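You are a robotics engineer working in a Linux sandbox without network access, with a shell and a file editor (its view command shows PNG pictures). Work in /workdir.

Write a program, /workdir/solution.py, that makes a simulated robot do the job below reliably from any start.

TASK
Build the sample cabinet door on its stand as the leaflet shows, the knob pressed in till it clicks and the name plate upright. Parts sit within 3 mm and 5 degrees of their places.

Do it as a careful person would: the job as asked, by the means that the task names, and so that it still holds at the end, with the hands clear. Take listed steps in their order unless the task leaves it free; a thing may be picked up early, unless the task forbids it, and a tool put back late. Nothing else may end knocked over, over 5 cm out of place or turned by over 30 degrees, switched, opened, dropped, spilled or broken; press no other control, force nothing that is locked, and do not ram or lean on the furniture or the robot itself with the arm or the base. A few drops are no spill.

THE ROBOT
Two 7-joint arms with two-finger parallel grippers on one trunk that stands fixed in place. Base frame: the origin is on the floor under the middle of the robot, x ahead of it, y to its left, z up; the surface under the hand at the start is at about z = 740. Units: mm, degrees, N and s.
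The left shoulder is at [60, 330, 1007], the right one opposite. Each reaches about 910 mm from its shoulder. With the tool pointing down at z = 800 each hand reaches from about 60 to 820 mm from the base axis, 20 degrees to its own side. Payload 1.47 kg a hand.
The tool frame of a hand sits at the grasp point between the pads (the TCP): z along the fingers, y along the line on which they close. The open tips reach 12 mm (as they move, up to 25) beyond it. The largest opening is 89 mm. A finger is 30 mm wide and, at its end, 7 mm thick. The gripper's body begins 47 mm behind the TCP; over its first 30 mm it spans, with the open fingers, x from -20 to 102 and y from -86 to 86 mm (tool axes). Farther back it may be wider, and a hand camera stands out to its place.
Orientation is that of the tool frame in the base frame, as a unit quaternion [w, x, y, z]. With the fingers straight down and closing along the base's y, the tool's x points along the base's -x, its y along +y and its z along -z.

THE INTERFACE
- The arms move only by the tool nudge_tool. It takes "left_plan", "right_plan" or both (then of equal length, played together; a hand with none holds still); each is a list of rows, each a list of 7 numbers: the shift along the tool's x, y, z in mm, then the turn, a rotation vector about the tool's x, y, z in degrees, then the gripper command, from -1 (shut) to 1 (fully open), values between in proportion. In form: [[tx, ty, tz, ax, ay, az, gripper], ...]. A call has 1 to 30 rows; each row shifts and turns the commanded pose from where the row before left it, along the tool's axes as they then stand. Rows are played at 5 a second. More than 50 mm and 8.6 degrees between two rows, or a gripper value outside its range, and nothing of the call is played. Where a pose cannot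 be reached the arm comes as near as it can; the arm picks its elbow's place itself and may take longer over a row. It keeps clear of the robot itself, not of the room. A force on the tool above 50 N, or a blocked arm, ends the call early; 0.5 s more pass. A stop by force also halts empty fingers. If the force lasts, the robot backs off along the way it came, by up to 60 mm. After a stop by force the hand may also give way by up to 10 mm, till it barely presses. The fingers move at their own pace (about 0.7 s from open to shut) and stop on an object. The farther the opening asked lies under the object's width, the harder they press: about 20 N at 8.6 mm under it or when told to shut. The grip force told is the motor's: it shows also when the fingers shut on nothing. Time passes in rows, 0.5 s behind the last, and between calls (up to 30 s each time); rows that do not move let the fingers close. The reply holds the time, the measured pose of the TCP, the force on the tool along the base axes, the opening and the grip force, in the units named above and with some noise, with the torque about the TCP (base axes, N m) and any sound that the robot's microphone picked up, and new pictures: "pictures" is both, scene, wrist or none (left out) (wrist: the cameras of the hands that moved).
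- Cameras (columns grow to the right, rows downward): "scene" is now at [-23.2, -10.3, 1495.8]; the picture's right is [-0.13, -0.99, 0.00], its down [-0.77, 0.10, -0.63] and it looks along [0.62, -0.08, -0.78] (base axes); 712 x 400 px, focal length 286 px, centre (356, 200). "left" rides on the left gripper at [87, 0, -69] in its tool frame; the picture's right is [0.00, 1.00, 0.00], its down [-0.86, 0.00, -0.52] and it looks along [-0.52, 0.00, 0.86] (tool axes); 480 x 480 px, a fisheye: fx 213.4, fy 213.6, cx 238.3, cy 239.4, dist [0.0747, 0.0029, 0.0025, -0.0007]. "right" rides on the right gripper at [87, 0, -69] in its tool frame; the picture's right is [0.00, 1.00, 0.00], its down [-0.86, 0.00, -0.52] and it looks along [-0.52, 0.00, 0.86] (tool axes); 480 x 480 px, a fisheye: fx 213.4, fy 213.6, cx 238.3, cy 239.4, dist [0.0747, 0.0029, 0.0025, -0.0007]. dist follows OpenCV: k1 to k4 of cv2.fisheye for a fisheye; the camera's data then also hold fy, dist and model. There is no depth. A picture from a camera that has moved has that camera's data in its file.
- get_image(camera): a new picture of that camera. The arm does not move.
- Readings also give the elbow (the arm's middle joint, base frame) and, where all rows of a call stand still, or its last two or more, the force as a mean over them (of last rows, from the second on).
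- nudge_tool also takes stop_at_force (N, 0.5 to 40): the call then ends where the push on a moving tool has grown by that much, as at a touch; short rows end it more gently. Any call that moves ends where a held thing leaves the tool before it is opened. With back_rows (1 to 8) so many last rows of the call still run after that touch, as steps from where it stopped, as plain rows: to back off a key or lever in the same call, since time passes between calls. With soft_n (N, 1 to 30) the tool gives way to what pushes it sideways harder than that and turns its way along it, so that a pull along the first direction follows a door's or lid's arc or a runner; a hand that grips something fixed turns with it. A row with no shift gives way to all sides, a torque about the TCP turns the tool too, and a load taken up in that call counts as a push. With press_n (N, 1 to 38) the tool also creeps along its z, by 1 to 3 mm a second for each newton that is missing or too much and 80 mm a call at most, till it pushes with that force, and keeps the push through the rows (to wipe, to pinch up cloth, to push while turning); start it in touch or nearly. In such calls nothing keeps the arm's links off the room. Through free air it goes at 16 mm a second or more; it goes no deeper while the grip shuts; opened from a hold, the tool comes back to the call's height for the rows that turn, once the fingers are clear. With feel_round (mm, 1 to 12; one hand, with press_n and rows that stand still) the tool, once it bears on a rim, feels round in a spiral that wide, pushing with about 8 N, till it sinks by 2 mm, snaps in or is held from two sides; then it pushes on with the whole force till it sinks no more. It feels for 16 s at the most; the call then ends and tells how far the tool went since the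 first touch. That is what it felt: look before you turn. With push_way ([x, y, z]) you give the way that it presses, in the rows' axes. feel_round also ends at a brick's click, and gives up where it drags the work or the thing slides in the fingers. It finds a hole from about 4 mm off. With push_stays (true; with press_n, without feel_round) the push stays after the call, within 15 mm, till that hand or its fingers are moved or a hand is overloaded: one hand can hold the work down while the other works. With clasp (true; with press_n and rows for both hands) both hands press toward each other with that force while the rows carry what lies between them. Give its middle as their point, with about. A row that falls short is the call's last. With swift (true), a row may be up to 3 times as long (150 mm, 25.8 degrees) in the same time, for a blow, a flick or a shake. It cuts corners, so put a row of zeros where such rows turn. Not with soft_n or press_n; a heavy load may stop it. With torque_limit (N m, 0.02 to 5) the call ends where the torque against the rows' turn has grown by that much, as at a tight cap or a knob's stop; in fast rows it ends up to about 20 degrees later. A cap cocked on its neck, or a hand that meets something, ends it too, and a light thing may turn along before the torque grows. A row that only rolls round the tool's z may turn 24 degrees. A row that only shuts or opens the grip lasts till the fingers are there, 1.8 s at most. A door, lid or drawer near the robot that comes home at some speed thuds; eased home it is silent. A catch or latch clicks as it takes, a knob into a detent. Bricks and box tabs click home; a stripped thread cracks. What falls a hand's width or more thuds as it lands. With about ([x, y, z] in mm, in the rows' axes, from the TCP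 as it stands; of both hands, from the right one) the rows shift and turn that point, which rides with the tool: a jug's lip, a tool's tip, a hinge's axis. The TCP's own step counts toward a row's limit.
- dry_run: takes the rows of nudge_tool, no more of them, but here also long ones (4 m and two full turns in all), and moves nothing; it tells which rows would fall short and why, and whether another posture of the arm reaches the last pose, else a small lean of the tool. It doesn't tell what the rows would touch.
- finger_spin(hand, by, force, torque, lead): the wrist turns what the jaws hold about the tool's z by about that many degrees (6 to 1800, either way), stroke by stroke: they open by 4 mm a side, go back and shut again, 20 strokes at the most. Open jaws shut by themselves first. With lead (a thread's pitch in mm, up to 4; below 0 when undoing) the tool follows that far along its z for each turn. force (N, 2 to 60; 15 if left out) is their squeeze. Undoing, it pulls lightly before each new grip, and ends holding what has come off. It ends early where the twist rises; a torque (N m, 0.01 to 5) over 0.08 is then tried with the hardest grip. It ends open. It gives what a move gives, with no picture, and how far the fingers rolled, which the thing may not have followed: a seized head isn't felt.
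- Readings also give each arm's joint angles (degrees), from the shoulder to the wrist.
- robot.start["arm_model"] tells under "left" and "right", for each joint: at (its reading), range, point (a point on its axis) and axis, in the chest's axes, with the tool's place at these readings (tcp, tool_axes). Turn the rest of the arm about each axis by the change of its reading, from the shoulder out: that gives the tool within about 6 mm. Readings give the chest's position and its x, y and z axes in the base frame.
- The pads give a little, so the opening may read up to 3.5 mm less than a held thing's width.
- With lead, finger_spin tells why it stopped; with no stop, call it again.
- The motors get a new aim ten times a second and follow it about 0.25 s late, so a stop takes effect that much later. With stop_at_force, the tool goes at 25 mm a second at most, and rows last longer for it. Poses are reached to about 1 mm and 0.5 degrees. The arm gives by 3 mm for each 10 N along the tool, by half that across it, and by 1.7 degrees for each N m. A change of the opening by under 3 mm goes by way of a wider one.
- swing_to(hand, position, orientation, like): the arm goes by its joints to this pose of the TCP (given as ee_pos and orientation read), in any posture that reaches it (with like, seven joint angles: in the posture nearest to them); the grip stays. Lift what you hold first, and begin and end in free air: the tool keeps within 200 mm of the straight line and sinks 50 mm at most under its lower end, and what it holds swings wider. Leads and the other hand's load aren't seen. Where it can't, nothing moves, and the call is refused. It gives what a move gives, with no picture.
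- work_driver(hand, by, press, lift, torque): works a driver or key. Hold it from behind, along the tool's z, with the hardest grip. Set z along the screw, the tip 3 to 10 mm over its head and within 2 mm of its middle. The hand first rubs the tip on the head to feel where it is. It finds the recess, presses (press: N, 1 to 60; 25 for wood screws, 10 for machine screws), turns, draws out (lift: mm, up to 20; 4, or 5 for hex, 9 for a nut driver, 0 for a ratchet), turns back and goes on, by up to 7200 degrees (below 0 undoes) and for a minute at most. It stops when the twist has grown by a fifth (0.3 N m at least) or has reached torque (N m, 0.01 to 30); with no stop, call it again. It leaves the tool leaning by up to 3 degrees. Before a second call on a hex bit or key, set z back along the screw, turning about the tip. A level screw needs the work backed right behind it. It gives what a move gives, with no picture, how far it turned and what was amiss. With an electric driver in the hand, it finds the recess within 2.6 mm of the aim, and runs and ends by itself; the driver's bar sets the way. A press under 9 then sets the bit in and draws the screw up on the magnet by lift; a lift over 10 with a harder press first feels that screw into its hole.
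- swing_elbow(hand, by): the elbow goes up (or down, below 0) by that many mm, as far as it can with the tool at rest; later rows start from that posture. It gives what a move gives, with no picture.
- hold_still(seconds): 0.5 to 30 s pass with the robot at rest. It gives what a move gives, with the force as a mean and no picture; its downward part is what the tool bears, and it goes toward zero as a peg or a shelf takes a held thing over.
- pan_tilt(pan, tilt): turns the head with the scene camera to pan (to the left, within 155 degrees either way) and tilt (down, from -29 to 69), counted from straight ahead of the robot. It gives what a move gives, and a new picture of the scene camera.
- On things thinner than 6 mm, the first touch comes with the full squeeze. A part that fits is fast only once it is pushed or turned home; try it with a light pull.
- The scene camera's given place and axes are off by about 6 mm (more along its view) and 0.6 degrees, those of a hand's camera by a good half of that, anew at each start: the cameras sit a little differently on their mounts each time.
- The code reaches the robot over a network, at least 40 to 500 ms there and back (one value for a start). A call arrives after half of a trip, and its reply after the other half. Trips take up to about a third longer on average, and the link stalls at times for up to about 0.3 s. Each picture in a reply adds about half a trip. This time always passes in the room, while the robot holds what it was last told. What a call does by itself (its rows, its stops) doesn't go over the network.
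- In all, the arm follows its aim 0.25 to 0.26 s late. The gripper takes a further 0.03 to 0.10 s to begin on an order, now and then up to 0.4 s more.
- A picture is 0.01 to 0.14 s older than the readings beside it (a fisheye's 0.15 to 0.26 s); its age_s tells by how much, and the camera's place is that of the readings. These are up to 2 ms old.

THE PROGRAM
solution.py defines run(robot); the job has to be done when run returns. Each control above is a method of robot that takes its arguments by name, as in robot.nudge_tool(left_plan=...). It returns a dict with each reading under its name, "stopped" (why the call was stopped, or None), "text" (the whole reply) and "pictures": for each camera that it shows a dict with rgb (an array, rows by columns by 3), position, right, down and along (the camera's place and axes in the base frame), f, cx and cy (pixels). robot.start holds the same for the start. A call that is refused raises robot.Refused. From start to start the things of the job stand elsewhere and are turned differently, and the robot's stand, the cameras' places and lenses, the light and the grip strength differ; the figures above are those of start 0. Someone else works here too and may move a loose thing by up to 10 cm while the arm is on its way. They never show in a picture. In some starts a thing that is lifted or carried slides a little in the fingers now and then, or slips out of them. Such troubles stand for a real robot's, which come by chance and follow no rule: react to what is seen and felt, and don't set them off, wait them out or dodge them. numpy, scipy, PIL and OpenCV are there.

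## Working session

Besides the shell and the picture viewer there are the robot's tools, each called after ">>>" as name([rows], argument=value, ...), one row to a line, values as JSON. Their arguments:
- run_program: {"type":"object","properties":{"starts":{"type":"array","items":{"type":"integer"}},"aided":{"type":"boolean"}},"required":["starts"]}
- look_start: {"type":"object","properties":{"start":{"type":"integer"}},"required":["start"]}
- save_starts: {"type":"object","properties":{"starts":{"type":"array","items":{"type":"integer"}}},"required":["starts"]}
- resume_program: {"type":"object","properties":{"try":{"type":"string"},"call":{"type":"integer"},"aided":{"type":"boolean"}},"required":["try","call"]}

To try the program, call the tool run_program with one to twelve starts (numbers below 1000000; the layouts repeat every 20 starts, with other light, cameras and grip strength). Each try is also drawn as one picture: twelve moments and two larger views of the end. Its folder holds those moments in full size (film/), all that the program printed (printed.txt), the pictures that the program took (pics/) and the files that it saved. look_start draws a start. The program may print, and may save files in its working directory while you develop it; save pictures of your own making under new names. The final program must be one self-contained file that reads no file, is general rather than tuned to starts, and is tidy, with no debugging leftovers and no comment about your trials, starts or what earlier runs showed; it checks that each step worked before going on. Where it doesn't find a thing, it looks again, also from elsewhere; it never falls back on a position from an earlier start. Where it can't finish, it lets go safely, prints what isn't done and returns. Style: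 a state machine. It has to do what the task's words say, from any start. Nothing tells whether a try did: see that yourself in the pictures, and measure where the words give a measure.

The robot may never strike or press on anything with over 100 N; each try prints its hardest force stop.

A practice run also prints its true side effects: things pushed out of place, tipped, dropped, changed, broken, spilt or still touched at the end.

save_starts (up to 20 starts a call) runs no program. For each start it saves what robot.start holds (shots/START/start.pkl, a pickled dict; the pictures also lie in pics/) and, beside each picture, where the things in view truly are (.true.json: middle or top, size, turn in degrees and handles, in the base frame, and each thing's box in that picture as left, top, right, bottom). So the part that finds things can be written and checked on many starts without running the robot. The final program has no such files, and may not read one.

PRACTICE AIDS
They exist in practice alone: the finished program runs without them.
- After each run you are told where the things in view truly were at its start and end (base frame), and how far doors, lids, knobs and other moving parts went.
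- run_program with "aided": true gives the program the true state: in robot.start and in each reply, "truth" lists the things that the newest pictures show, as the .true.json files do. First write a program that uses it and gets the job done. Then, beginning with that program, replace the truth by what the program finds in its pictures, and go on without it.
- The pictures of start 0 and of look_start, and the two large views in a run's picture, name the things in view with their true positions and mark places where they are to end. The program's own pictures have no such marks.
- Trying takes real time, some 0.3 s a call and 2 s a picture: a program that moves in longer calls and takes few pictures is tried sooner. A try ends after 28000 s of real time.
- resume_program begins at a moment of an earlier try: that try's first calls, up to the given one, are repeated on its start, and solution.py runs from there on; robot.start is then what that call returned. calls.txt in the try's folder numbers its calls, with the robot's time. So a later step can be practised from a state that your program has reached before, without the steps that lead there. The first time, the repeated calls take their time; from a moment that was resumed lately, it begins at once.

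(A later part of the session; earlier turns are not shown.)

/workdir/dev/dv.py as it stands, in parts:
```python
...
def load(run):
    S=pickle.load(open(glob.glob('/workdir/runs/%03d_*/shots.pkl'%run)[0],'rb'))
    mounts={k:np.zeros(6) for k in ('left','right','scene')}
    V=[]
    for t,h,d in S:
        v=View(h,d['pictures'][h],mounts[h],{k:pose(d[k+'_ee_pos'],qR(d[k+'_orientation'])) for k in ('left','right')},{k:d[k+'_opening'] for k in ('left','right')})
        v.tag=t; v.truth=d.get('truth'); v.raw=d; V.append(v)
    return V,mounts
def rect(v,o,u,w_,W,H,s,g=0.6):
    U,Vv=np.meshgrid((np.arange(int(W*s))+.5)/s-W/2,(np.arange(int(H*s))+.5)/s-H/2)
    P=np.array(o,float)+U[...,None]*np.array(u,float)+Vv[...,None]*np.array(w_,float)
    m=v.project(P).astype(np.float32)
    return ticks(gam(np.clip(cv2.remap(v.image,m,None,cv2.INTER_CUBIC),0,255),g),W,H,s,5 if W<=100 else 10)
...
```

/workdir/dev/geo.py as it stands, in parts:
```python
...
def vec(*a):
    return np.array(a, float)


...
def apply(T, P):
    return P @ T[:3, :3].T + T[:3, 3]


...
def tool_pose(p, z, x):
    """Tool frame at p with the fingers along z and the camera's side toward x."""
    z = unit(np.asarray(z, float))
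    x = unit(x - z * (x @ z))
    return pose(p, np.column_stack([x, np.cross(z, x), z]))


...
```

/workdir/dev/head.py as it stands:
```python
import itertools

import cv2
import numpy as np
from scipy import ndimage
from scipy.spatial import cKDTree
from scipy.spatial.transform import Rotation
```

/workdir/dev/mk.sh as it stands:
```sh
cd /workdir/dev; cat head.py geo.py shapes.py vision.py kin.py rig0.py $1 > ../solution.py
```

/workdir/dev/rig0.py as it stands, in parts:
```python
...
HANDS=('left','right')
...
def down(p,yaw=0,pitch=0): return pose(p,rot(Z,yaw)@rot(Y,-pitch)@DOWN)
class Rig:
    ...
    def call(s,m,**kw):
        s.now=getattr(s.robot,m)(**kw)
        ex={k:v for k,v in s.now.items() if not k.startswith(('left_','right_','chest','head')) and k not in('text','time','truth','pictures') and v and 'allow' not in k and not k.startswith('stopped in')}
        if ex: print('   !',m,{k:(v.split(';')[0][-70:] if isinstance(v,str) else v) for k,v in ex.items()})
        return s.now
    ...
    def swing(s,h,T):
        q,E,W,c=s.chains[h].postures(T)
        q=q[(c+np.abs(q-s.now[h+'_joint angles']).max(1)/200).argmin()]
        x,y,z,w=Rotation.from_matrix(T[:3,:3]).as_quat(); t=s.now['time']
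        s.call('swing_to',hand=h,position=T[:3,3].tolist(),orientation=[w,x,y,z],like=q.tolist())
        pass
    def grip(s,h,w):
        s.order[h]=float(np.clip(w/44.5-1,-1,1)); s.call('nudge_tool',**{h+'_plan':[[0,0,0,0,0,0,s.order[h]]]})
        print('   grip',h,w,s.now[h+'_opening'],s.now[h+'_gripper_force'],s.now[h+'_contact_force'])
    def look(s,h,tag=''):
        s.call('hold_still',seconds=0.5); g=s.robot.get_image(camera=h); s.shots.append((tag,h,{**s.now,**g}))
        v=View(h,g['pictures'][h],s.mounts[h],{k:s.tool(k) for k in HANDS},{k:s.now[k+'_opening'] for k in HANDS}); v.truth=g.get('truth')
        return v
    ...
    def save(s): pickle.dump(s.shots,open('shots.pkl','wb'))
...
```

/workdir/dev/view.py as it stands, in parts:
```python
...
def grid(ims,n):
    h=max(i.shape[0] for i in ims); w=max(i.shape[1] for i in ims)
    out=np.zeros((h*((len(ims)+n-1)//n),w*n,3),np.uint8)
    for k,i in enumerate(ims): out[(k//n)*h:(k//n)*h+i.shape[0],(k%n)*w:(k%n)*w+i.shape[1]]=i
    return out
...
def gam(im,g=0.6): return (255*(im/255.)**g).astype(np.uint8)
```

```bash
cd /workdir && head -62 runs/009*/printed.txt | cut -c1-150 | grep -v -e 'grip' -e settle; cd dev; cat > t1.py <<'E'
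from dv import *
V,m=load(9)
print([(i,v.name,v.tag) for i,v in enumerate(V)])
E
python3 t1.py
```

```text
   short right 5.4 0.4
stand right [499.   -80.97 740.  ] -91.46 0.79 [-0.27 -3.    5.92  0.06  0.37  0.17]
stand left [497.29 -81.01 740.  ] -91.26 0.91 [-1.22 -4.77  1.26  0.01 -0.11  0.14]
plain stile [577.16 125.16 748.  ] -96.0 0.79
   feel lifted [ 578.   127.1 1001.4] [-0.09, 0.19, -0.89] [-0.01, 0.0, -0.03] 19.2
   inhand [ 0.62 -0.16  0.26] [ 0.2  -0.09 -0.02] 0.88 []
   inhand [-0.08  0.16  0.4 ] [-0.02  0.15  0.1 ] 0.91 [(array([497.54, -80.97, 740.  ]), np.float64(0.9))]
   ! nudge_tool {'stopped': ' 19 (left hand): the force on the tool changed by as much as was asked'}
   short left 6.2 0.2
   rel [  0.2   -0.4  -21.33] [ 0.26 -0.02 -0.02]
   push [ 0.6 -1.8 -0.2] [-0.8, 1.4, 13.9] 1.6
   rel [  2.88   0.55 -21.52] [ 0.35 -0.26  0.14]
   short left 7.4 0.0
drilled stile [530.55 195.96 748.  ] -95.7 0.89
   feel lifted [ 530.3  195.8 1004.1] [-0.17, -0.07, -0.97] [0.02, 0.02, -0.02] 18.8
   inhand [0.61 0.38 0.24] [ 0.4  -0.04  0.12] 0.9 []
   ! nudge_tool {'left hand out of reach, approached as far as the arm can': 'row 1 (row 1: joint 1 at its end (1 is at the shoulder)'}
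   short left 89.4 1.7
   ! nudge_tool {'left hand out of reach, approached as far as the arm can': 'row 1 (row 1: joint 1 at its end (1 is at the shoulder)'}
   short left 89.5 1.7
   inhand [0.06 0.09 1.05] [-0.02  0.13  0.02] 0.93 [(array([497.32, -80.93, 740.  ]), np.float64(0.84))]
   ! nudge_tool {'left hand out of reach, approached as far as the arm can': 'row 1 (row 1: joint 1 at its end (1 is at the shoulder)'}
   short left 88.3 1.7
   ! nudge_tool {'left hand out of reach, approached as far as the arm can': 'row 1 (row 1: joint 1 at its end (1 is at the shoulder)'}
   short left 87.7 2.5
   ! nudge_tool {'left hand out of reach, approached as far as the arm can': 'row 1 (row 1: joint 1 at its end (1 is at the shoulder)'}
   short left 85.9 2.4
   ! nudge_tool {'left hand out of reach, approached as far as the arm can': 'row 1 (row 1: joint 1 at its end (1 is at the shoulder)'}
   short left 85.9 2.5
   ! nudge_tool {'stopped': ' 20 (left hand): the force on the tool changed by as much as was asked'}
   short left 7.1 0.0
   rel [-49.17 -58.69   1.54] [ 0.71 -0.88  2.2 ]
   ! nudge_tool {'the left tool went since the first touch': [-0.3, 2.9, -0.8]}
   push [-0.8  2.4 -0.7] [0.0, -0.6, 7.0] 17.2
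   rel [-48.29 -59.82   0.94] [ 0.64 -1.77  1.23]
   push [ 0.1 -0.3 -0.1] [1.1, -0.7, 14.5] 1.7
   rel [-49.18 -59.67   0.8 ] [ 0.63 -1.44  2.2 ]
   short left 10.3 0.6
   ! nudge_tool {'left hand out of reach, approached as far as the arm can': 'row 1 (row 1: joint 1 at its end (1 is at the shoulder)'}
   short left 16.7 1.3
rail [ 362.73 -290.78  740.  ] -83.8 0.85
   feel lifted [ 363.3 -291.9  831.5] [0.18, 0.2, -0.49] [0.04, 0.01, 0.0] 18.9
   inhand [0.11 0.96 0.1 ] [-1.11 -0.07 -0.29] 0.74 []
   inhand [ 0.25 -0.18  0.9 ] [ 0.01 -0.69  0.18] 0.84 [(array([510.54,  -5.72, 750.  ]), np.float64(0.89)), (array([ 507.07, -157.2 ,  750.  ]), 0.0)
[array([-75.02,  10.08,  10.  ]), array([76.51, 10.59, 10.  ])]
   rel [ -0.1    1.62 -28.38] [-0.14  0.05  0.11]
   ! nudge_tool {'stopped': '24 (right hand): the force on the tool changed by as much as was asked'}
   short right 35.3 0.4
[(0, 'right', 'cal'), (1, 'right', 'cal'), (2, 'right', 'cal'), (3, 'left', 'cal'), (4, 'left', 'cal'), (5, 'left', 'cal'), (6, 'left', 'pre'), (7, 'left', 'held'), (8, 'left', 'held'), (9, 'left', 'pre'), (10, 'left', 'held'), (11, 'left', 'held'), (12, 'right', 'pre'), (13, 'right', 'held'), (14, 'right', 'held'), (15, 'right', 'down'), (16, 'right', 'released'), (17, 'right', 'up'), (18, 'right', 'pre'), (19, 'right', 'held'), (20, 'right', 'held'), (21, 'right', 'down'), (22, 'right', 'up'), (23, 'right', 'pre'), (24, 'right', 'held'), (25, 'right', 'held'), (26, 'right', 'up'), (27, 'right', 'pre'), (28, 'right', 'held'), (29, 'left', 'under'), (30, 'left', 'under'), (31, 'right', 'held'), (32, 'right', 'up')]
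```

```bash
cd /workdir/dev; sed -n '63,72p' ../runs/009*/printed.txt | cut -c1-150; cat > t1.py <<'E'
from dv import *
V,m=load(9)
save('../pics/a.png',grid([gam(V[i].image.astype(np.uint8),0.7)[:380] for i in (14,15,16,29,30,31)],3))
E
python3 t1.py
```

```text
   rel [ -0.63   2.82 -93.09] [-0.38  0.29  0.28]
   feel  [510.6 -81.2 915.6] [-0.3, 0.52, -1.22] [-0.05, 0.07, 0.04] 18.9
   grip right 40 40.6 0.1 [-0.2, -0.9, 0.0]
   grip right 35 35.3 0.0 [0.2, -0.2, -0.5]
   short right 5.0 0.1
panel [ 525.51 -296.4   748.  ] -84.0 0.87
   short right 5.0 0.2
   settle 2 [-0.41  0.1   0.5 ] [ 0.16  0.01 -0.09]
   grip right 0 6.0 27.3 [0.3, 0.4, 0.2]
   feel lifted [ 524.7 -296.4  926.1] [-0.22, 0.17, -0.76] [0.01, 0.01, 0.0] 6.0
```

View /workdir/pics/a.png

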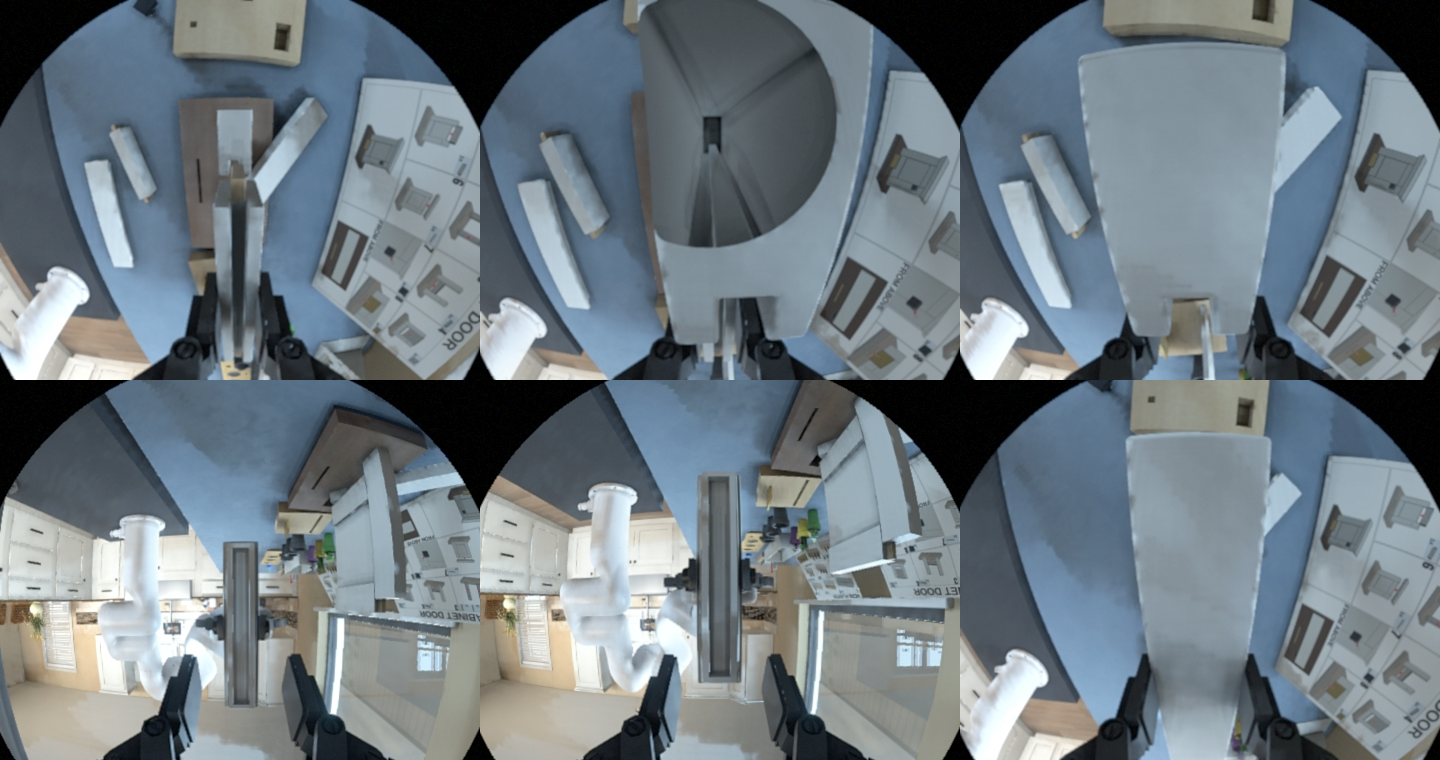

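```bash
cd /workdir
cat > dev/e6.py <<'E'
SURVEY=(((330,250,1070),0,0),((480,60,1060),90,-10),((520,230,1060),200,-15))
def body(r):
    park={h:down((230,s*430,1100),s*60) for h,s in (('left',1),('right',-1))}
    for h in HANDS: r.swing(h,park[h])
    r.call('pan_tilt',pan=-6,tilt=54); r.shots.append(('scene','scene',r.now))
    for h,s in (('left',1),('right',-1)):
        for p,yaw,pit in SURVEY:
            r.swing(h,down((p[0],s*p[1]-60,p[2]),s*yaw,pit)); r.look(h,'survey')
        r.swing(h,park[h])
def run(robot):
    r=Rig(robot)
    try: body(r)
    finally: r.save()
E
cat > dev/e7.py <<'E'
def body(r):
    r.swing('left',down((230,430,1100),60))
    for yaw,w in ((-90,89),(-180,89),(-180,19),(-270,19)):
        r.swing('right',down((350,-120,950),yaw)); r.grip('right',w)
        r.swing('left',tool_pose((350,130,1060),vec(0,-1,-0.6),-Z)); r.look('left','hand')
E
sh dev/mk.sh e7.py
```

```text
(no output)
```

>>> run_program(starts=[2])

```text
start 2: the program ran to its end; ended at 29 s after 21 calls; force stops 0; side effects: none; picture: runs/010_start2/film.png
truly, at the start (base frame, mm): sample stand middle [498.0, -82.0, 756.0], turned -91.0 degrees; plain stile middle [578.0, 124.0, 854.0], turned -96.0 degrees; drilled stile middle [532.0, 195.0, 854.0], turned -96.0 degrees; door rail middle [362.0, -290.0, 759.0], turned -84.0 degrees; door rail middle [351.0, -45.0, 759.0], turned -75.0 degrees; door panel middle [524.0, -297.0, 814.0], turned -84.0 degrees; crown moulding middle [276.0, -142.0, 751.0], turned -92.0 degrees; name plate middle [450.0, -305.0, 773.0], turned -84.0 degrees; square knob middle [397.0, 183.0, 758.0], turned 136.0 degrees; stile holder middle [523.0, 163.0, 755.0], turned -96.0 degrees; slate strip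 middle [476.0, 287.0, 746.0], turned -87.0 degrees; amber strip middle [526.0, 287.0, 746.0], turned -94.0 degrees; pearl strip middle [576.0, 287.0, 746.0], turned -88.0 degrees; square stone tile middle [641.0, 287.0, 746.0], turned -96.0 degrees; black strip middle [491.0, 427.0, 746.0], turned -88.0 degrees; copper strip middle [551.0, 427.0, 746.0], turned -89.0 degrees
truly, at the end (base frame, mm): sample stand middle [498.0, -82.0, 756.0], turned -91.0 degrees; plain stile middle [578.0, 124.0, 854.0], turned -96.0 degrees; drilled stile middle [532.0, 195.0, 854.0], turned -96.0 degrees; door rail middle [362.0, -290.0, 759.0], turned -84.0 degrees; door rail middle [351.0, -45.0, 759.0], turned -75.0 degrees; door panel middle [524.0, -297.0, 814.0], turned -84.0 degrees; crown moulding middle [276.0, -142.0, 751.0], turned -92.0 degrees; name plate middle [450.0, -305.0, 773.0], turned -84.0 degrees; square knob middle [397.0, 183.0, 758.0], turned 136.0 degrees; panel holder middle [489.0, -300.0, 754.0], turned -84.0 degrees; stile holder middle [523.0, 163.0, 755.0], turned -96.0 degrees; slate strip middle [476.0, 287.0, 746.0], turned -87.0 degrees; amber strip middle [526.0, 287.0, 746.0], turned -94.0 degrees; wick cup middle [516.0, -436.0, 769.0], turned -90.0 degrees; pearl strip middle [576.0, 287.0, 746.0], turned -88.0 degrees; basil pot middle [621.0, -436.0, 791.0], turned -90.0 degrees
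   grip right 89 88.9 0.0 [0.1, 1.0, -0.3]
   grip right 89 88.9 0.1 [-0.5, 0.3, 0.6]
   grip right 19 18.2 0.1 [0.3, -0.3, -0.2]
   grip right 19 18.2 0.1 [0.7, 0.2, 0.0]
```

```bash
cd /workdir/dev; sh mk.sh e6.py; cat > t1.py <<'E'
from dv import *
V,m=load(10); m['left'][:]=[-1.3,-4.8,1.3,0.03,-0.05,0.1]
ims=[]
for v in V:
    T=v.tools['right']; u=T[:3,0] if abs(T[0,0])>0.7 else T[:3,1]
    ims.append(rect(v,apply(T,vec(0,0,-120)),u,T[:3,2],260,340,1.5,0.8))
save('../pics/a.png',grid(ims,4))
E
python3 t1.py
```

```text
(no output)
```

View /workdir/pics/a.png

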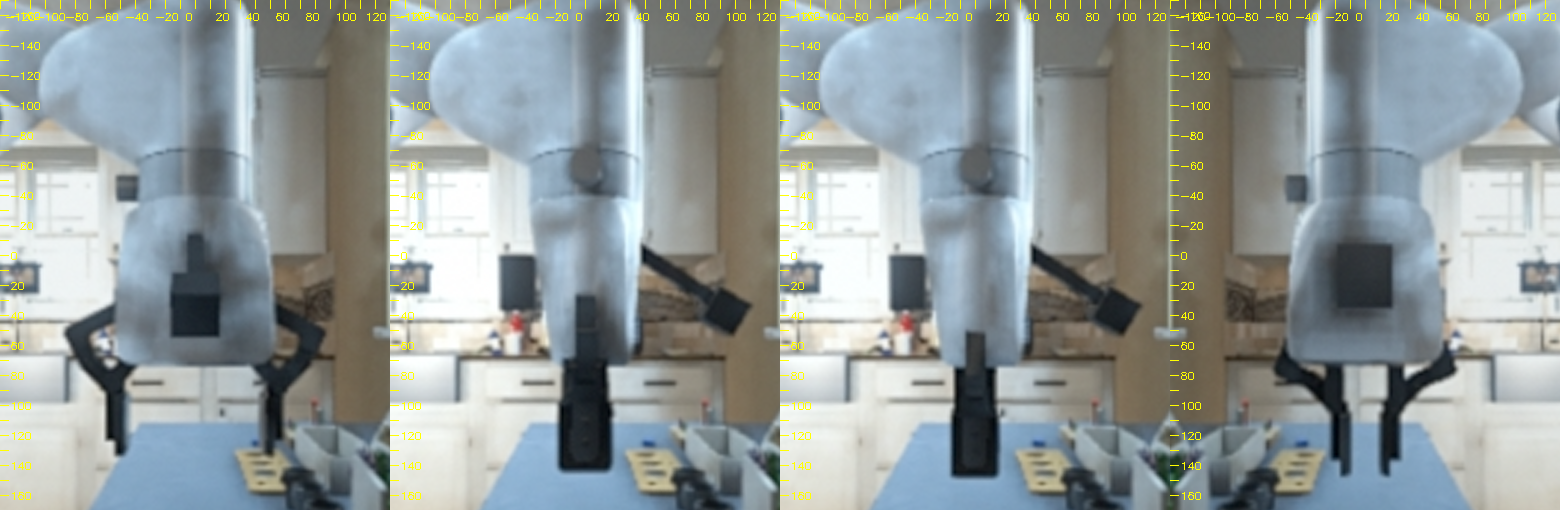

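```bash
cd /workdir; ls dev runs; wc -l dev/*.py; cat dev/mk.sh
```

```text
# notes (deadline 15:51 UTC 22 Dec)
Leaflet: 1 stand, 2 stiles (plain left, drilled right seen from front=slot side, grooves inward, hole near top), 3 lower rail groove up,
4 panel, 5 upper rail groove down, 6 crown, 7 knob from front (square peg), 8 name plate in slot in front.
Stand yaw truth -90 => slot toward robot; starts 5,7,9,12,19 reversed, 15 sideways. knob tilt 0 (on peg), 180 (start 12), 73 lying (11,14,19).
get_image reply has no readings. All 20 layouts were shown by save_starts (so no "new" layouts remain).
dev:
base.py
dv.py
e1.py
e2.py
e3.py
e4.py
e5.py
e6.py
e7.py
geo.py
head.py
kin.py
mk.sh
rig0.py
shapes.py
t1.py
view.py
vision.py

runs:
002_start1
003_start12
004_start12
005_start2
006_start2
007_start2
008_start2
009_start2
010_start2
   43 dev/base.py
   30 dev/dv.py
   20 dev/e1.py
   26 dev/e2.py
   39 dev/e3.py
   37 dev/e4.py
   33 dev/e5.py
   13 dev/e6.py
    5 dev/e7.py
   92 dev/geo.py
    7 dev/head.py
   92 dev/kin.py
  104 dev/rig0.py
   76 dev/shapes.py
    7 dev/t1.py
   30 dev/view.py
  178 dev/vision.py
  832 total
cd /workdir/dev; cat head.py geo.py shapes.py vision.py kin.py rig0.py $1 > ../solution.py
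```

```bash
cd /workdir/dev; cat head.py geo.py shapes.py
```

```text
import itertools

import cv2
import numpy as np
from scipy import ndimage
from scipy.spatial import cKDTree
from scipy.spatial.transform import Rotation
# ---------------------------------------------------------------- geometry

X, Y, Z = np.eye(3)


def vec(*a):
    return np.array(a, float)


def unit(v):
    return v / (np.linalg.norm(v, axis=-1, keepdims=True) + 1e-12)


def rot(axis, deg=1.0):
    """Matrix of the rotation vector axis * deg, in degrees."""
    return cv2.Rodrigues(np.radians(np.asarray(axis, float) * deg))[0]


def rotvec(R):
    return Rotation.from_matrix(R).as_rotvec(degrees=True)


def pose(p=(0, 0, 0), R=None):
    T = np.eye(4)
    T[:3, 3] = p
    if R is not None:
        T[:3, :3] = R
    return T


def inv(T):
    return pose(-T[:3, :3].T @ T[:3, 3], T[:3, :3].T)


def apply(T, P):
    return P @ T[:3, :3].T + T[:3, 3]


def shifted(T, d):
    return pose(T[:3, 3] + d, T[:3, :3])


def flat_pose(x, y, z, yaw):
    return pose((x, y, z), rot(Z, yaw))


def yaw_of(T):
    return np.degrees(np.arctan2(T[1, 0], T[0, 0]))


def gap(A, B):
    """Distance (mm) and angle (degrees) between two poses."""
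    c = (np.trace(A[:3, :3].T @ B[:3, :3]) - 1) / 2
    return np.linalg.norm(A[:3, 3] - B[:3, 3]), np.degrees(np.arccos(np.clip(c, -1, 1)))


def blend(A, B, t):
    turn = rotvec(A[:3, :3].T @ B[:3, :3])
    return pose(A[:3, 3] + t * (B[:3, 3] - A[:3, 3]), A[:3, :3] @ rot(turn, t))


def tool_pose(p, z, x):
    """Tool frame at p with the fingers along z and the camera's side toward x."""
    z = unit(np.asarray(z, float))
    x = unit(x - z * (x @ z))
    return pose(p, np.column_stack([x, np.cross(z, x), z]))


def box(x0, x1, y0, y1, z0, z1):
    return np.array([[x0, y0, z0], [x1, y1, z1]], float)


def centred(sx, sy, z0, z1):
    return box(-sx / 2, sx / 2, -sy / 2, sy / 2, z0, z1)


def corners(b):
    return np.array([[b[i, 0], b[j, 1], b[k, 2]] for i in (0, 1) for j in (0, 1) for k in (0, 1)])


def box_distance(P, b):
    """Signed distance of points from a box."""
    d = np.abs(P - (b[0] + b[1]) / 2) - (b[1] - b[0]) / 2
    return np.linalg.norm(np.maximum(d, 0), axis=-1) + np.minimum(d.max(-1), 0)


def ray_entry(origin, D, b):
    """Where the rays origin + t * D enter a box (t), inf for those that miss it."""
    D = np.where(np.abs(D) < 1e-9, 1e-9, D)
    t0, t1 = (b[0] - origin) / D, (b[1] - origin) / D
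    near, far = np.minimum(t0, t1).max(-1), np.maximum(t0, t1).min(-1)
    return np.where((near < far) & (far > 0), near, np.inf)
# ---------------------------------------------------------------- the kit

TABLE = 740.0


def outline(b, z):
    """The four edges of a box at height z."""
    c = [(b[0, 0], b[0, 1], z), (b[1, 0], b[0, 1], z), (b[1, 0], b[1, 1], z), (b[0, 0], b[1, 1], z)]
    return [(c[i], c[(i + 1) % 4]) for i in range(4)]


def posts(b):
    """The four upright edges of a box."""
    return [(a, (a[0], a[1], b[1, 2])) for a, _ in outline(b, b[0, 2])]


def wire(b):
    return outline(b, b[0, 2]) + outline(b, b[1, 2]) + posts(b)


class Shape:
    """A thing's solid boxes and the edges that show in a picture, in its own frame."""

    def __init__(self, name, boxes, lines, step=3.0):
        self.name, self.boxes = name, boxes
        points, ways = [], []
        for a, b in np.array(lines, float):
            length = np.linalg.norm(b - a)
            n = max(2, int(length / step))
            inset = min(0.3, 1.5 / length)
            points.append(a + np.linspace(inset, 1 - inset, n)[:, None] * (b - a))
            ways.append(np.tile((b - a) / length, (n, 1)))
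        self.points, self.ways = np.vstack(points), np.vstack(ways)
        self.corners = np.vstack([corners(b) for b in boxes])
        self.bounds = np.array([self.corners.min(0), self.corners.max(0)])


def moved(b, d):
    return b + vec(*d)


def stand_shape():
    b = centred(240, 130, 0, 32)
    lines = outline(b, 32) + outline(moved(centred(70.4, 4.4, 0, 0), (0, -42, 0)), 32)
    for x in (-76, 76):
        lines += outline(moved(centred(38, 19, 0, 0), (x, 10, 0)), 32)
    return Shape('stand', [b], lines)


def stile_shape(name, side):
    """side: -1 if the groove is at -x, which is the drilled stile."""
    b = centred(38, 19, 0, 212)
    lines = wire(b) + [((19 * side, y, 0), (19 * side, y, 212)) for y in (-3.2, 3.2)]
    return Shape(name, [b], lines)


STAND = stand_shape()
PLAIN, DRILLED = stile_shape('plain stile', 1), stile_shape('drilled stile', -1)
RAIL = Shape('rail', [centred(114, 19, 0, 38), centred(130, 6, 0, 29)], wire(centred(114, 19, 0, 38)))
PANEL = Shape('panel', [centred(130, 6, 0, 132)], wire(centred(130, 6, 0, 132)))
CROWN = Shape('crown', [centred(217, 45, 16, 23), centred(200, 28, 0, 16)], outline(centred(217, 45, 0, 23), 23))
PLATE = Shape('plate', [centred(70, 4, 0, 50)], wire(centred(70, 4, 0, 50)))
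KNOB = Shape('knob', [centred(26, 26, 28, 37), centred(7, 7, 0, 28)], wire(centred(26, 26, 28, 37)) + posts(centred(6.4, 6.4, 0, 10)), 1.5)


def tip_reach(opening):
    """How far the finger tips reach beyond the TCP."""
    return np.sqrt(55.0 ** 2 - (opening / 2 - 8.9) ** 2) - 30.0


def finger_boxes(opening):
    """Pads, ribs and links of both fingers, in the tool frame."""
    w, t = opening / 2, tip_reach(opening)
    one = [box(-15, 15, w, w + 7, t - 38, t), box(-8, 8, w, w + 15, t - 38, t - 14),
           box(-20, 20, w + 1, w + 23, t - 52, t - 33), box(-20, 20, w * 0.7, w + 42, -60, t - 46)]
    return one + [np.sort(b * (1, -1, 1), axis=0) for b in one]
```

```bash
cd /workdir/dev; cat vision.py kin.py
```

```text
# ---------------------------------------------------------------- pictures and edge fitting

class Body:
    """A shape at a pose: in the base frame, or in the tool frame of the hand that holds it."""

    def __init__(self, shape, T, hand=None):
        self.shape, self.T, self.hand = shape, T, hand
        self.support, self.seen = 0.0, 0

    def placed(self, tools):
        return tools[self.hand] @ self.T if self.hand else self.T


class View:
    """One picture, its lens and where camera and hands were."""

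    def __init__(self, name, data, mount, tools, openings):
        self.name, self.mount, self.tools, self.openings = name, mount, tools, openings
        self.image = data['rgb'].astype(np.float32)
        self.given = pose(data['position'], np.column_stack([data['right'], data['down'], data['along']]))
        self.focal = vec(data['f'], data.get('fy', data['f']))
        self.centre = vec(data['cx'], data['cy'])
        self.dist = data.get('dist')

    @property
    def T(self):
        return self.given @ pose(self.mount[:3], rot(self.mount[3:]))

    def pixel(self, C):
        """Pixels of points given in the camera's frame."""
        if self.dist is None:
            return self.centre + self.focal * C[..., :2] / np.maximum(C[..., 2:], 1.0)
        r = np.hypot(C[..., 0], C[..., 1]) + 1e-9
        a = np.arctan2(r, C[..., 2])
        k, s = self.dist, a * a
        scale = a * (1 + s * (k[0] + s * (k[1] + s * (k[2] + s * k[3])))) / r
        return self.centre + self.focal * C[..., :2] * scale[..., None]

    def project(self, P):
        return self.pixel(apply(inv(self.T), P))

    def inside(self, uv):
        h, w = self.image.shape[:2]
        ok = (uv > 3).all(-1) & (uv[..., 0] < w - 4) & (uv[..., 1] < h - 4)
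        if self.dist is not None:
            ok &= (np.linalg.norm(uv - self.centre, axis=-1) < 258) & (uv[..., 1] < 362)
        return ok

    def sample(self, uv, image=None):
        image = self.image if image is None else image
        grid = uv.reshape(-1, uv.shape[-2], 2).astype(np.float32)
        out = cv2.remap(image, grid, None, cv2.INTER_LINEAR, borderMode=cv2.BORDER_REPLICATE)
        return out.reshape(uv.shape[:-1] + image.shape[2:])

    def visible(self, P, bodies):
        """Which points are in the picture and hidden neither by these bodies nor by the hands."""
        eye = self.T[:3, 3]
        ok = self.inside(self.project(P))
        solids = [(b.placed(self.tools), b.shape.boxes, -0.15) for b in bodies]
        for hand, T in self.tools.items():
            solids.append((T, finger_boxes(self.openings[hand]) + ([] if hand == self.name else HAND_BOXES), 1.5))
        for T, boxes, grow in solids:
            back = inv(T)
            origin = apply(back, eye)
            D = apply(back, P[ok]) - origin
            clear = np.ones(len(D), bool)
            for b in boxes:
                clear &= ray_entry(origin, D, b + [[-grow], [grow]]) >= 1
            ok[ok] = clear
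        return ok


HAND_BOXES = [box(-22, 22, -45, 45, -80, -47), box(-40, 40, -62, 62, -160, -77), box(20, 102, -25, 25, -110, -47),
              box(-48, 48, -48, 48, -290, -160)]


class Track:
    """The edges found in one view near those of one body."""

    KEPT = 3

    def __init__(self, view, body, others, reach):
        self.view, self.body = view, body
        shape, T = body.shape, body.placed(view.tools)
        P = apply(T, shape.points)
        uv = view.project(P)
        way = view.project(P + shape.ways @ T[:3, :3].T) - uv
        size = np.linalg.norm(way, axis=1)
        ok = view.visible(P, [body] + [b for b in others if b is not body]) & (size > 0.12)
        self.points, uv, way = shape.points[ok], uv[ok], unit(way[ok])
        self.weight = np.minimum(size[ok], 1.0)
        self.normal = np.column_stack([-way[:, 1], way[:, 0]])
        if not ok.any():
            return
        steps = np.arange(-reach - 1.5, reach + 1.51, 0.5)
        line = uv[:, None] + steps[:, None] * self.normal[:, None]
        profile = np.mean([view.sample(line + s * way[:, None]) for s in (-1.5, -0.5, 0.5, 1.5)], axis=0)
        slope = np.linalg.norm(profile[:, 3:] - profile[:, :-3], axis=2)
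        level = np.linalg.norm(profile[:, 3:] + profile[:, :-3], axis=2) / 2
        steps = (steps[3:] + steps[:-3]) / 2
        a, b, c = slope[:, :-2], slope[:, 1:-1], slope[:, 2:]
        contrast = np.where((b > a) & (b >= c), b / (level[:, 1:-1] + 40), 0)
        place = steps[1:-1] + 0.25 * (a - c) / np.minimum(a - 2 * b + c, -1e-6)
        best = np.argsort(-contrast, axis=1)[:, :self.KEPT]
        contrast = np.take_along_axis(contrast, best, 1)
        self.strength = np.clip((contrast - 0.025) / 0.1, 0, 1) * np.sqrt(contrast / (contrast[:, :1] + 1e-6))
        self.found = np.take_along_axis(place, best, 1) + (uv * self.normal).sum(1)[:, None]

    def linearise(self, scale):
        """Misses (px), weights, and their slopes by the body's and the camera's six motions."""
        view = self.view
        M = inv(view.T) @ self.body.placed(view.tools)
        C = apply(M, self.points)
        at = (view.pixel(C) * self.normal).sum(1)
        slope = np.column_stack([((view.pixel(C + 0.1 * e) * self.normal).sum(1) - at) * 10 for e in (X, Y, Z)])
        misses = self.found - at[:, None]
        weights = self.strength / (1 + (misses / scale) ** 2) ** 2
        pick = weights.argmax(1)[:, None]
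        own = slope @ M[:3, :3]
        by_body = np.hstack([own, np.radians(np.cross(self.points, own))])
        by_camera = -np.hstack([slope, np.radians(np.cross(C, slope))])
        miss, weight = np.take_along_axis(misses, pick, 1)[:, 0], np.take_along_axis(weights, pick, 1)[:, 0]
        return miss, weight * self.weight, by_body, by_camera


def fit(jobs, others=(), reaches=(6, 3, 2), mounts=()):
    """Moves bodies (and camera mounts) till their edges lie on those in the pictures.

    jobs: (body, views, motions); motions is a 6 x n matrix whose columns are the likely
    moves of the body in its own frame. Sets each body's support, seen and spread.
    """
    mount_moves = np.diag([3.0, 3.0, 4.0, 0.4, 0.4, 0.4])
    edges = np.cumsum([0] + [m.shape[1] for _, _, m in jobs] + [6] * len(mounts))
    spans = [slice(a, b) for a, b in zip(edges, edges[1:])]
    total = np.zeros(edges[-1])
    for k, mount in enumerate(mounts):
        total[spans[len(jobs) + k]] = mount / np.diag(mount_moves)
    others = list(others) + [b for b, _, _ in jobs if b not in others]
    for reach in reaches:
        tracks = [(k, Track(v, b, others, reach)) for k, (b, views, _) in enumerate(jobs) for v in views]
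        tracks = [(k, t) for k, t in tracks if len(t.points)]
        for scale in (reach * 0.7, reach * 0.5, reach * 0.4, reach * 0.4):
            H, g = np.eye(len(total)), -total.copy()
            for k, track in tracks:
                miss, weight, by_body, by_camera = track.linearise(scale)
                J = np.zeros((len(miss), len(total)))
                J[:, spans[k]] = by_body @ jobs[k][2]
                for n, mount in enumerate(mounts):
                    if mount is track.view.mount:
                        J[:, spans[len(jobs) + n]] = by_camera @ mount_moves
                weight = weight / scale ** 2
                H += J.T @ (J * weight[:, None])
                g += J.T @ (weight * miss)
            step = np.linalg.solve(H, g)
            total += step
            for (body, _, motions), span in zip(jobs, spans):
                move = motions @ step[span]
                body.T = body.T @ pose(move[:3], rot(move[3:]))
            for mount, span in zip(mounts, spans[len(jobs):]):
                mount += mount_moves @ step[span]
    covariance = np.linalg.inv(H)
    for k, (body, _, motions) in enumerate(jobs):
        mine = [t for n, t in tracks if n == k]
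        body.seen = sum(t.weight.sum() for t in mine)
        body.support = sum(t.linearise(1.5)[1].sum() for t in mine) / max(body.seen, 1e-6)
        body.spread = motions @ covariance[spans[k], spans[k]] @ motions.T


def moves(shift, turn):
    """Motions of a body: so many mm along and degrees about each of its own axes."""
    sizes = np.concatenate([np.broadcast_to(shift, 3), np.broadcast_to(turn, 3)]).astype(float)
    return np.diag(sizes)[:, sizes > 0]


def table_moves(T, shift=10.0, turn=5.0):
    """Motions of a body that rests on something level."""
    back, none = T[:3, :3].T, np.zeros(3)
    return np.column_stack([np.r_[back @ X * shift, none], np.r_[back @ Y * shift, none], np.r_[none, back @ Z * turn]])
# ---------------------------------------------------------------- arm kinematics

def spins(axis, deg):
    """Rotation matrices about one axis (or one axis each) for an array of angles."""
    return Rotation.from_rotvec(np.radians(deg)[:, None] * axis).as_matrix()


def turned(R, v):
    return (R @ v[..., None])[..., 0]


def angle_about(axis, u, v):
    """The turn about axis that takes u toward v."""
    dot = lambda a, b: (a * b).sum(-1)
    return np.degrees(np.arctan2(dot(axis, np.cross(u, v)), dot(u, v) - dot(axis, u) * dot(axis, v)))


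def back(R):
    return np.swapaxes(R, -1, -2)


class Chain:
    """One arm's joints; lists the postures that reach a pose, by stepping through the last joint."""

    def __init__(self, model, chest):
        self.limits = np.array(model['range'], float)
        M, points, axes = chest, [], []
        for at, point, axis in zip(model['at'], np.array(model['point']), unit(np.array(model['axis']))):
            points.append(apply(M, point))
            axes.append(M[:3, :3] @ axis)
            R = rot(axis, -at)
            M = M @ pose(point - R @ point, R)
        self.points, self.axes = np.array(points), np.array(axes)
        self.tool = M @ pose(model['tcp'], np.array(model['tool_axes']).T)
        self.side = np.sign(self.points[0, 1])

    def forward(self, q):
        """Tool pose, elbow and wrist at these joint angles."""
        M, places = np.eye(4), []
        for angle, point, axis in zip(q, self.points, self.axes):
            places.append(apply(M, point))
            R = rot(axis, angle)
            M = M @ pose(point - R @ point, R)
        return M @ self.tool, places[3], places[4]

    def postures(self, T):
        """Joint angles, elbows, wrists and costs of the postures that reach T."""
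        a, (shoulder, elbow, wrist, flange) = self.axes, self.points[[0, 3, 4, 6]]
        G = T @ inv(self.tool)
        q7 = np.arange(-170.0, 171.0, 2.5)
        R7 = spins(a[6], -q7)
        W = apply(G, turned(R7, wrist - flange) + flange)
        upper, fore = elbow - shoulder, wrist - elbow
        lu, lf = np.linalg.norm(upper), np.linalg.norm(fore)
        reach = np.linalg.norm(W - shoulder, axis=1)
        ok = (reach < lu + lf - 4) & (reach > 150)
        if not ok.any():
            return np.zeros((0, 7)), np.zeros((0, 3)), np.zeros((0, 3)), np.zeros(0)
        q7, Rw, W, reach = q7[ok], G[:3, :3] @ R7[ok], W[ok], reach[ok]
        bend = np.degrees(np.arccos((reach ** 2 - lu ** 2 - lf ** 2) / (2 * lu * lf)))
        q4 = (angle_about(a[3], fore, upper) + bend + 90) % 360 - 90
        R4 = spins(a[3], q4)
        have, want = unit(upper + turned(R4, fore)), unit(W - shoulder)
        pivot = unit(np.cross(have, want))
        Ra = spins(pivot, angle_about(pivot, have, want))
        roll, pitch = turned(Ra @ R4, a[4]), turned(Rw, a[5])
        C = (roll * want).sum(1) * (pitch * want).sum(1)
        A, B = (roll * pitch).sum(1) - C, (np.cross(want, roll) * pitch).sum(1)
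        ratio = -C / (np.hypot(A, B) + 1e-9)
        found = []
        for way in (1, -1):
            Rs = spins(want, np.degrees(np.arctan2(B, A) + way * np.arccos(np.clip(ratio, -1, 1)))) @ Ra
            M = back(Rs @ R4) @ Rw
            q5, q6 = angle_about(a[4], a[5], turned(M, a[5])), angle_about(a[5], turned(back(M), a[4]), a[4])
            lean = turned(Rs, a[2])
            for flip in (1, -1):
                q2 = flip * np.degrees(np.arccos(np.clip(lean @ a[2], -1, 1)))
                R2 = spins(a[1], q2)
                q1 = angle_about(a[0], turned(R2, a[2]), lean)
                q3 = angle_about(a[2], a[1], turned(back(spins(a[0], q1) @ R2) @ Rs, a[1]))
                rows = np.column_stack([q1, q2, q3, q4, q5, q6, q7, shoulder + turned(Rs, upper), W, reach])
                found.append(rows[np.abs(ratio) < 1])
        found = np.vstack(found)
        room = np.minimum(found[:, :7] - self.limits[:, 0], self.limits[:, 1] - found[:, :7])
        ok = (room.min(1) > 5) & (found[:, 9] > shoulder[2] - 60)
        found, room = found[ok], room[ok]
        q, E = found[:, :7], found[:, 7:10]
        cost = (np.maximum(0, 1 - room / 35) ** 2).sum(1) * 3
        cost += ((shoulder[2] + lu - E[:, 2]) / 150) ** 2 + (np.maximum(0, 400 - self.side * E[:, 1]) / 150) ** 2
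        cost += np.minimum((np.maximum(0, q[:, 1] + 25) / 25) ** 2, 2.0)
        cost += (np.maximum(0, found[:, 13] - 600) / 30) ** 2 + (q[:, 4] / 90) ** 2 + (np.abs(q[:, 2]) > 120) * 2.0
        return q, E, found[:, 10:13], cost
```

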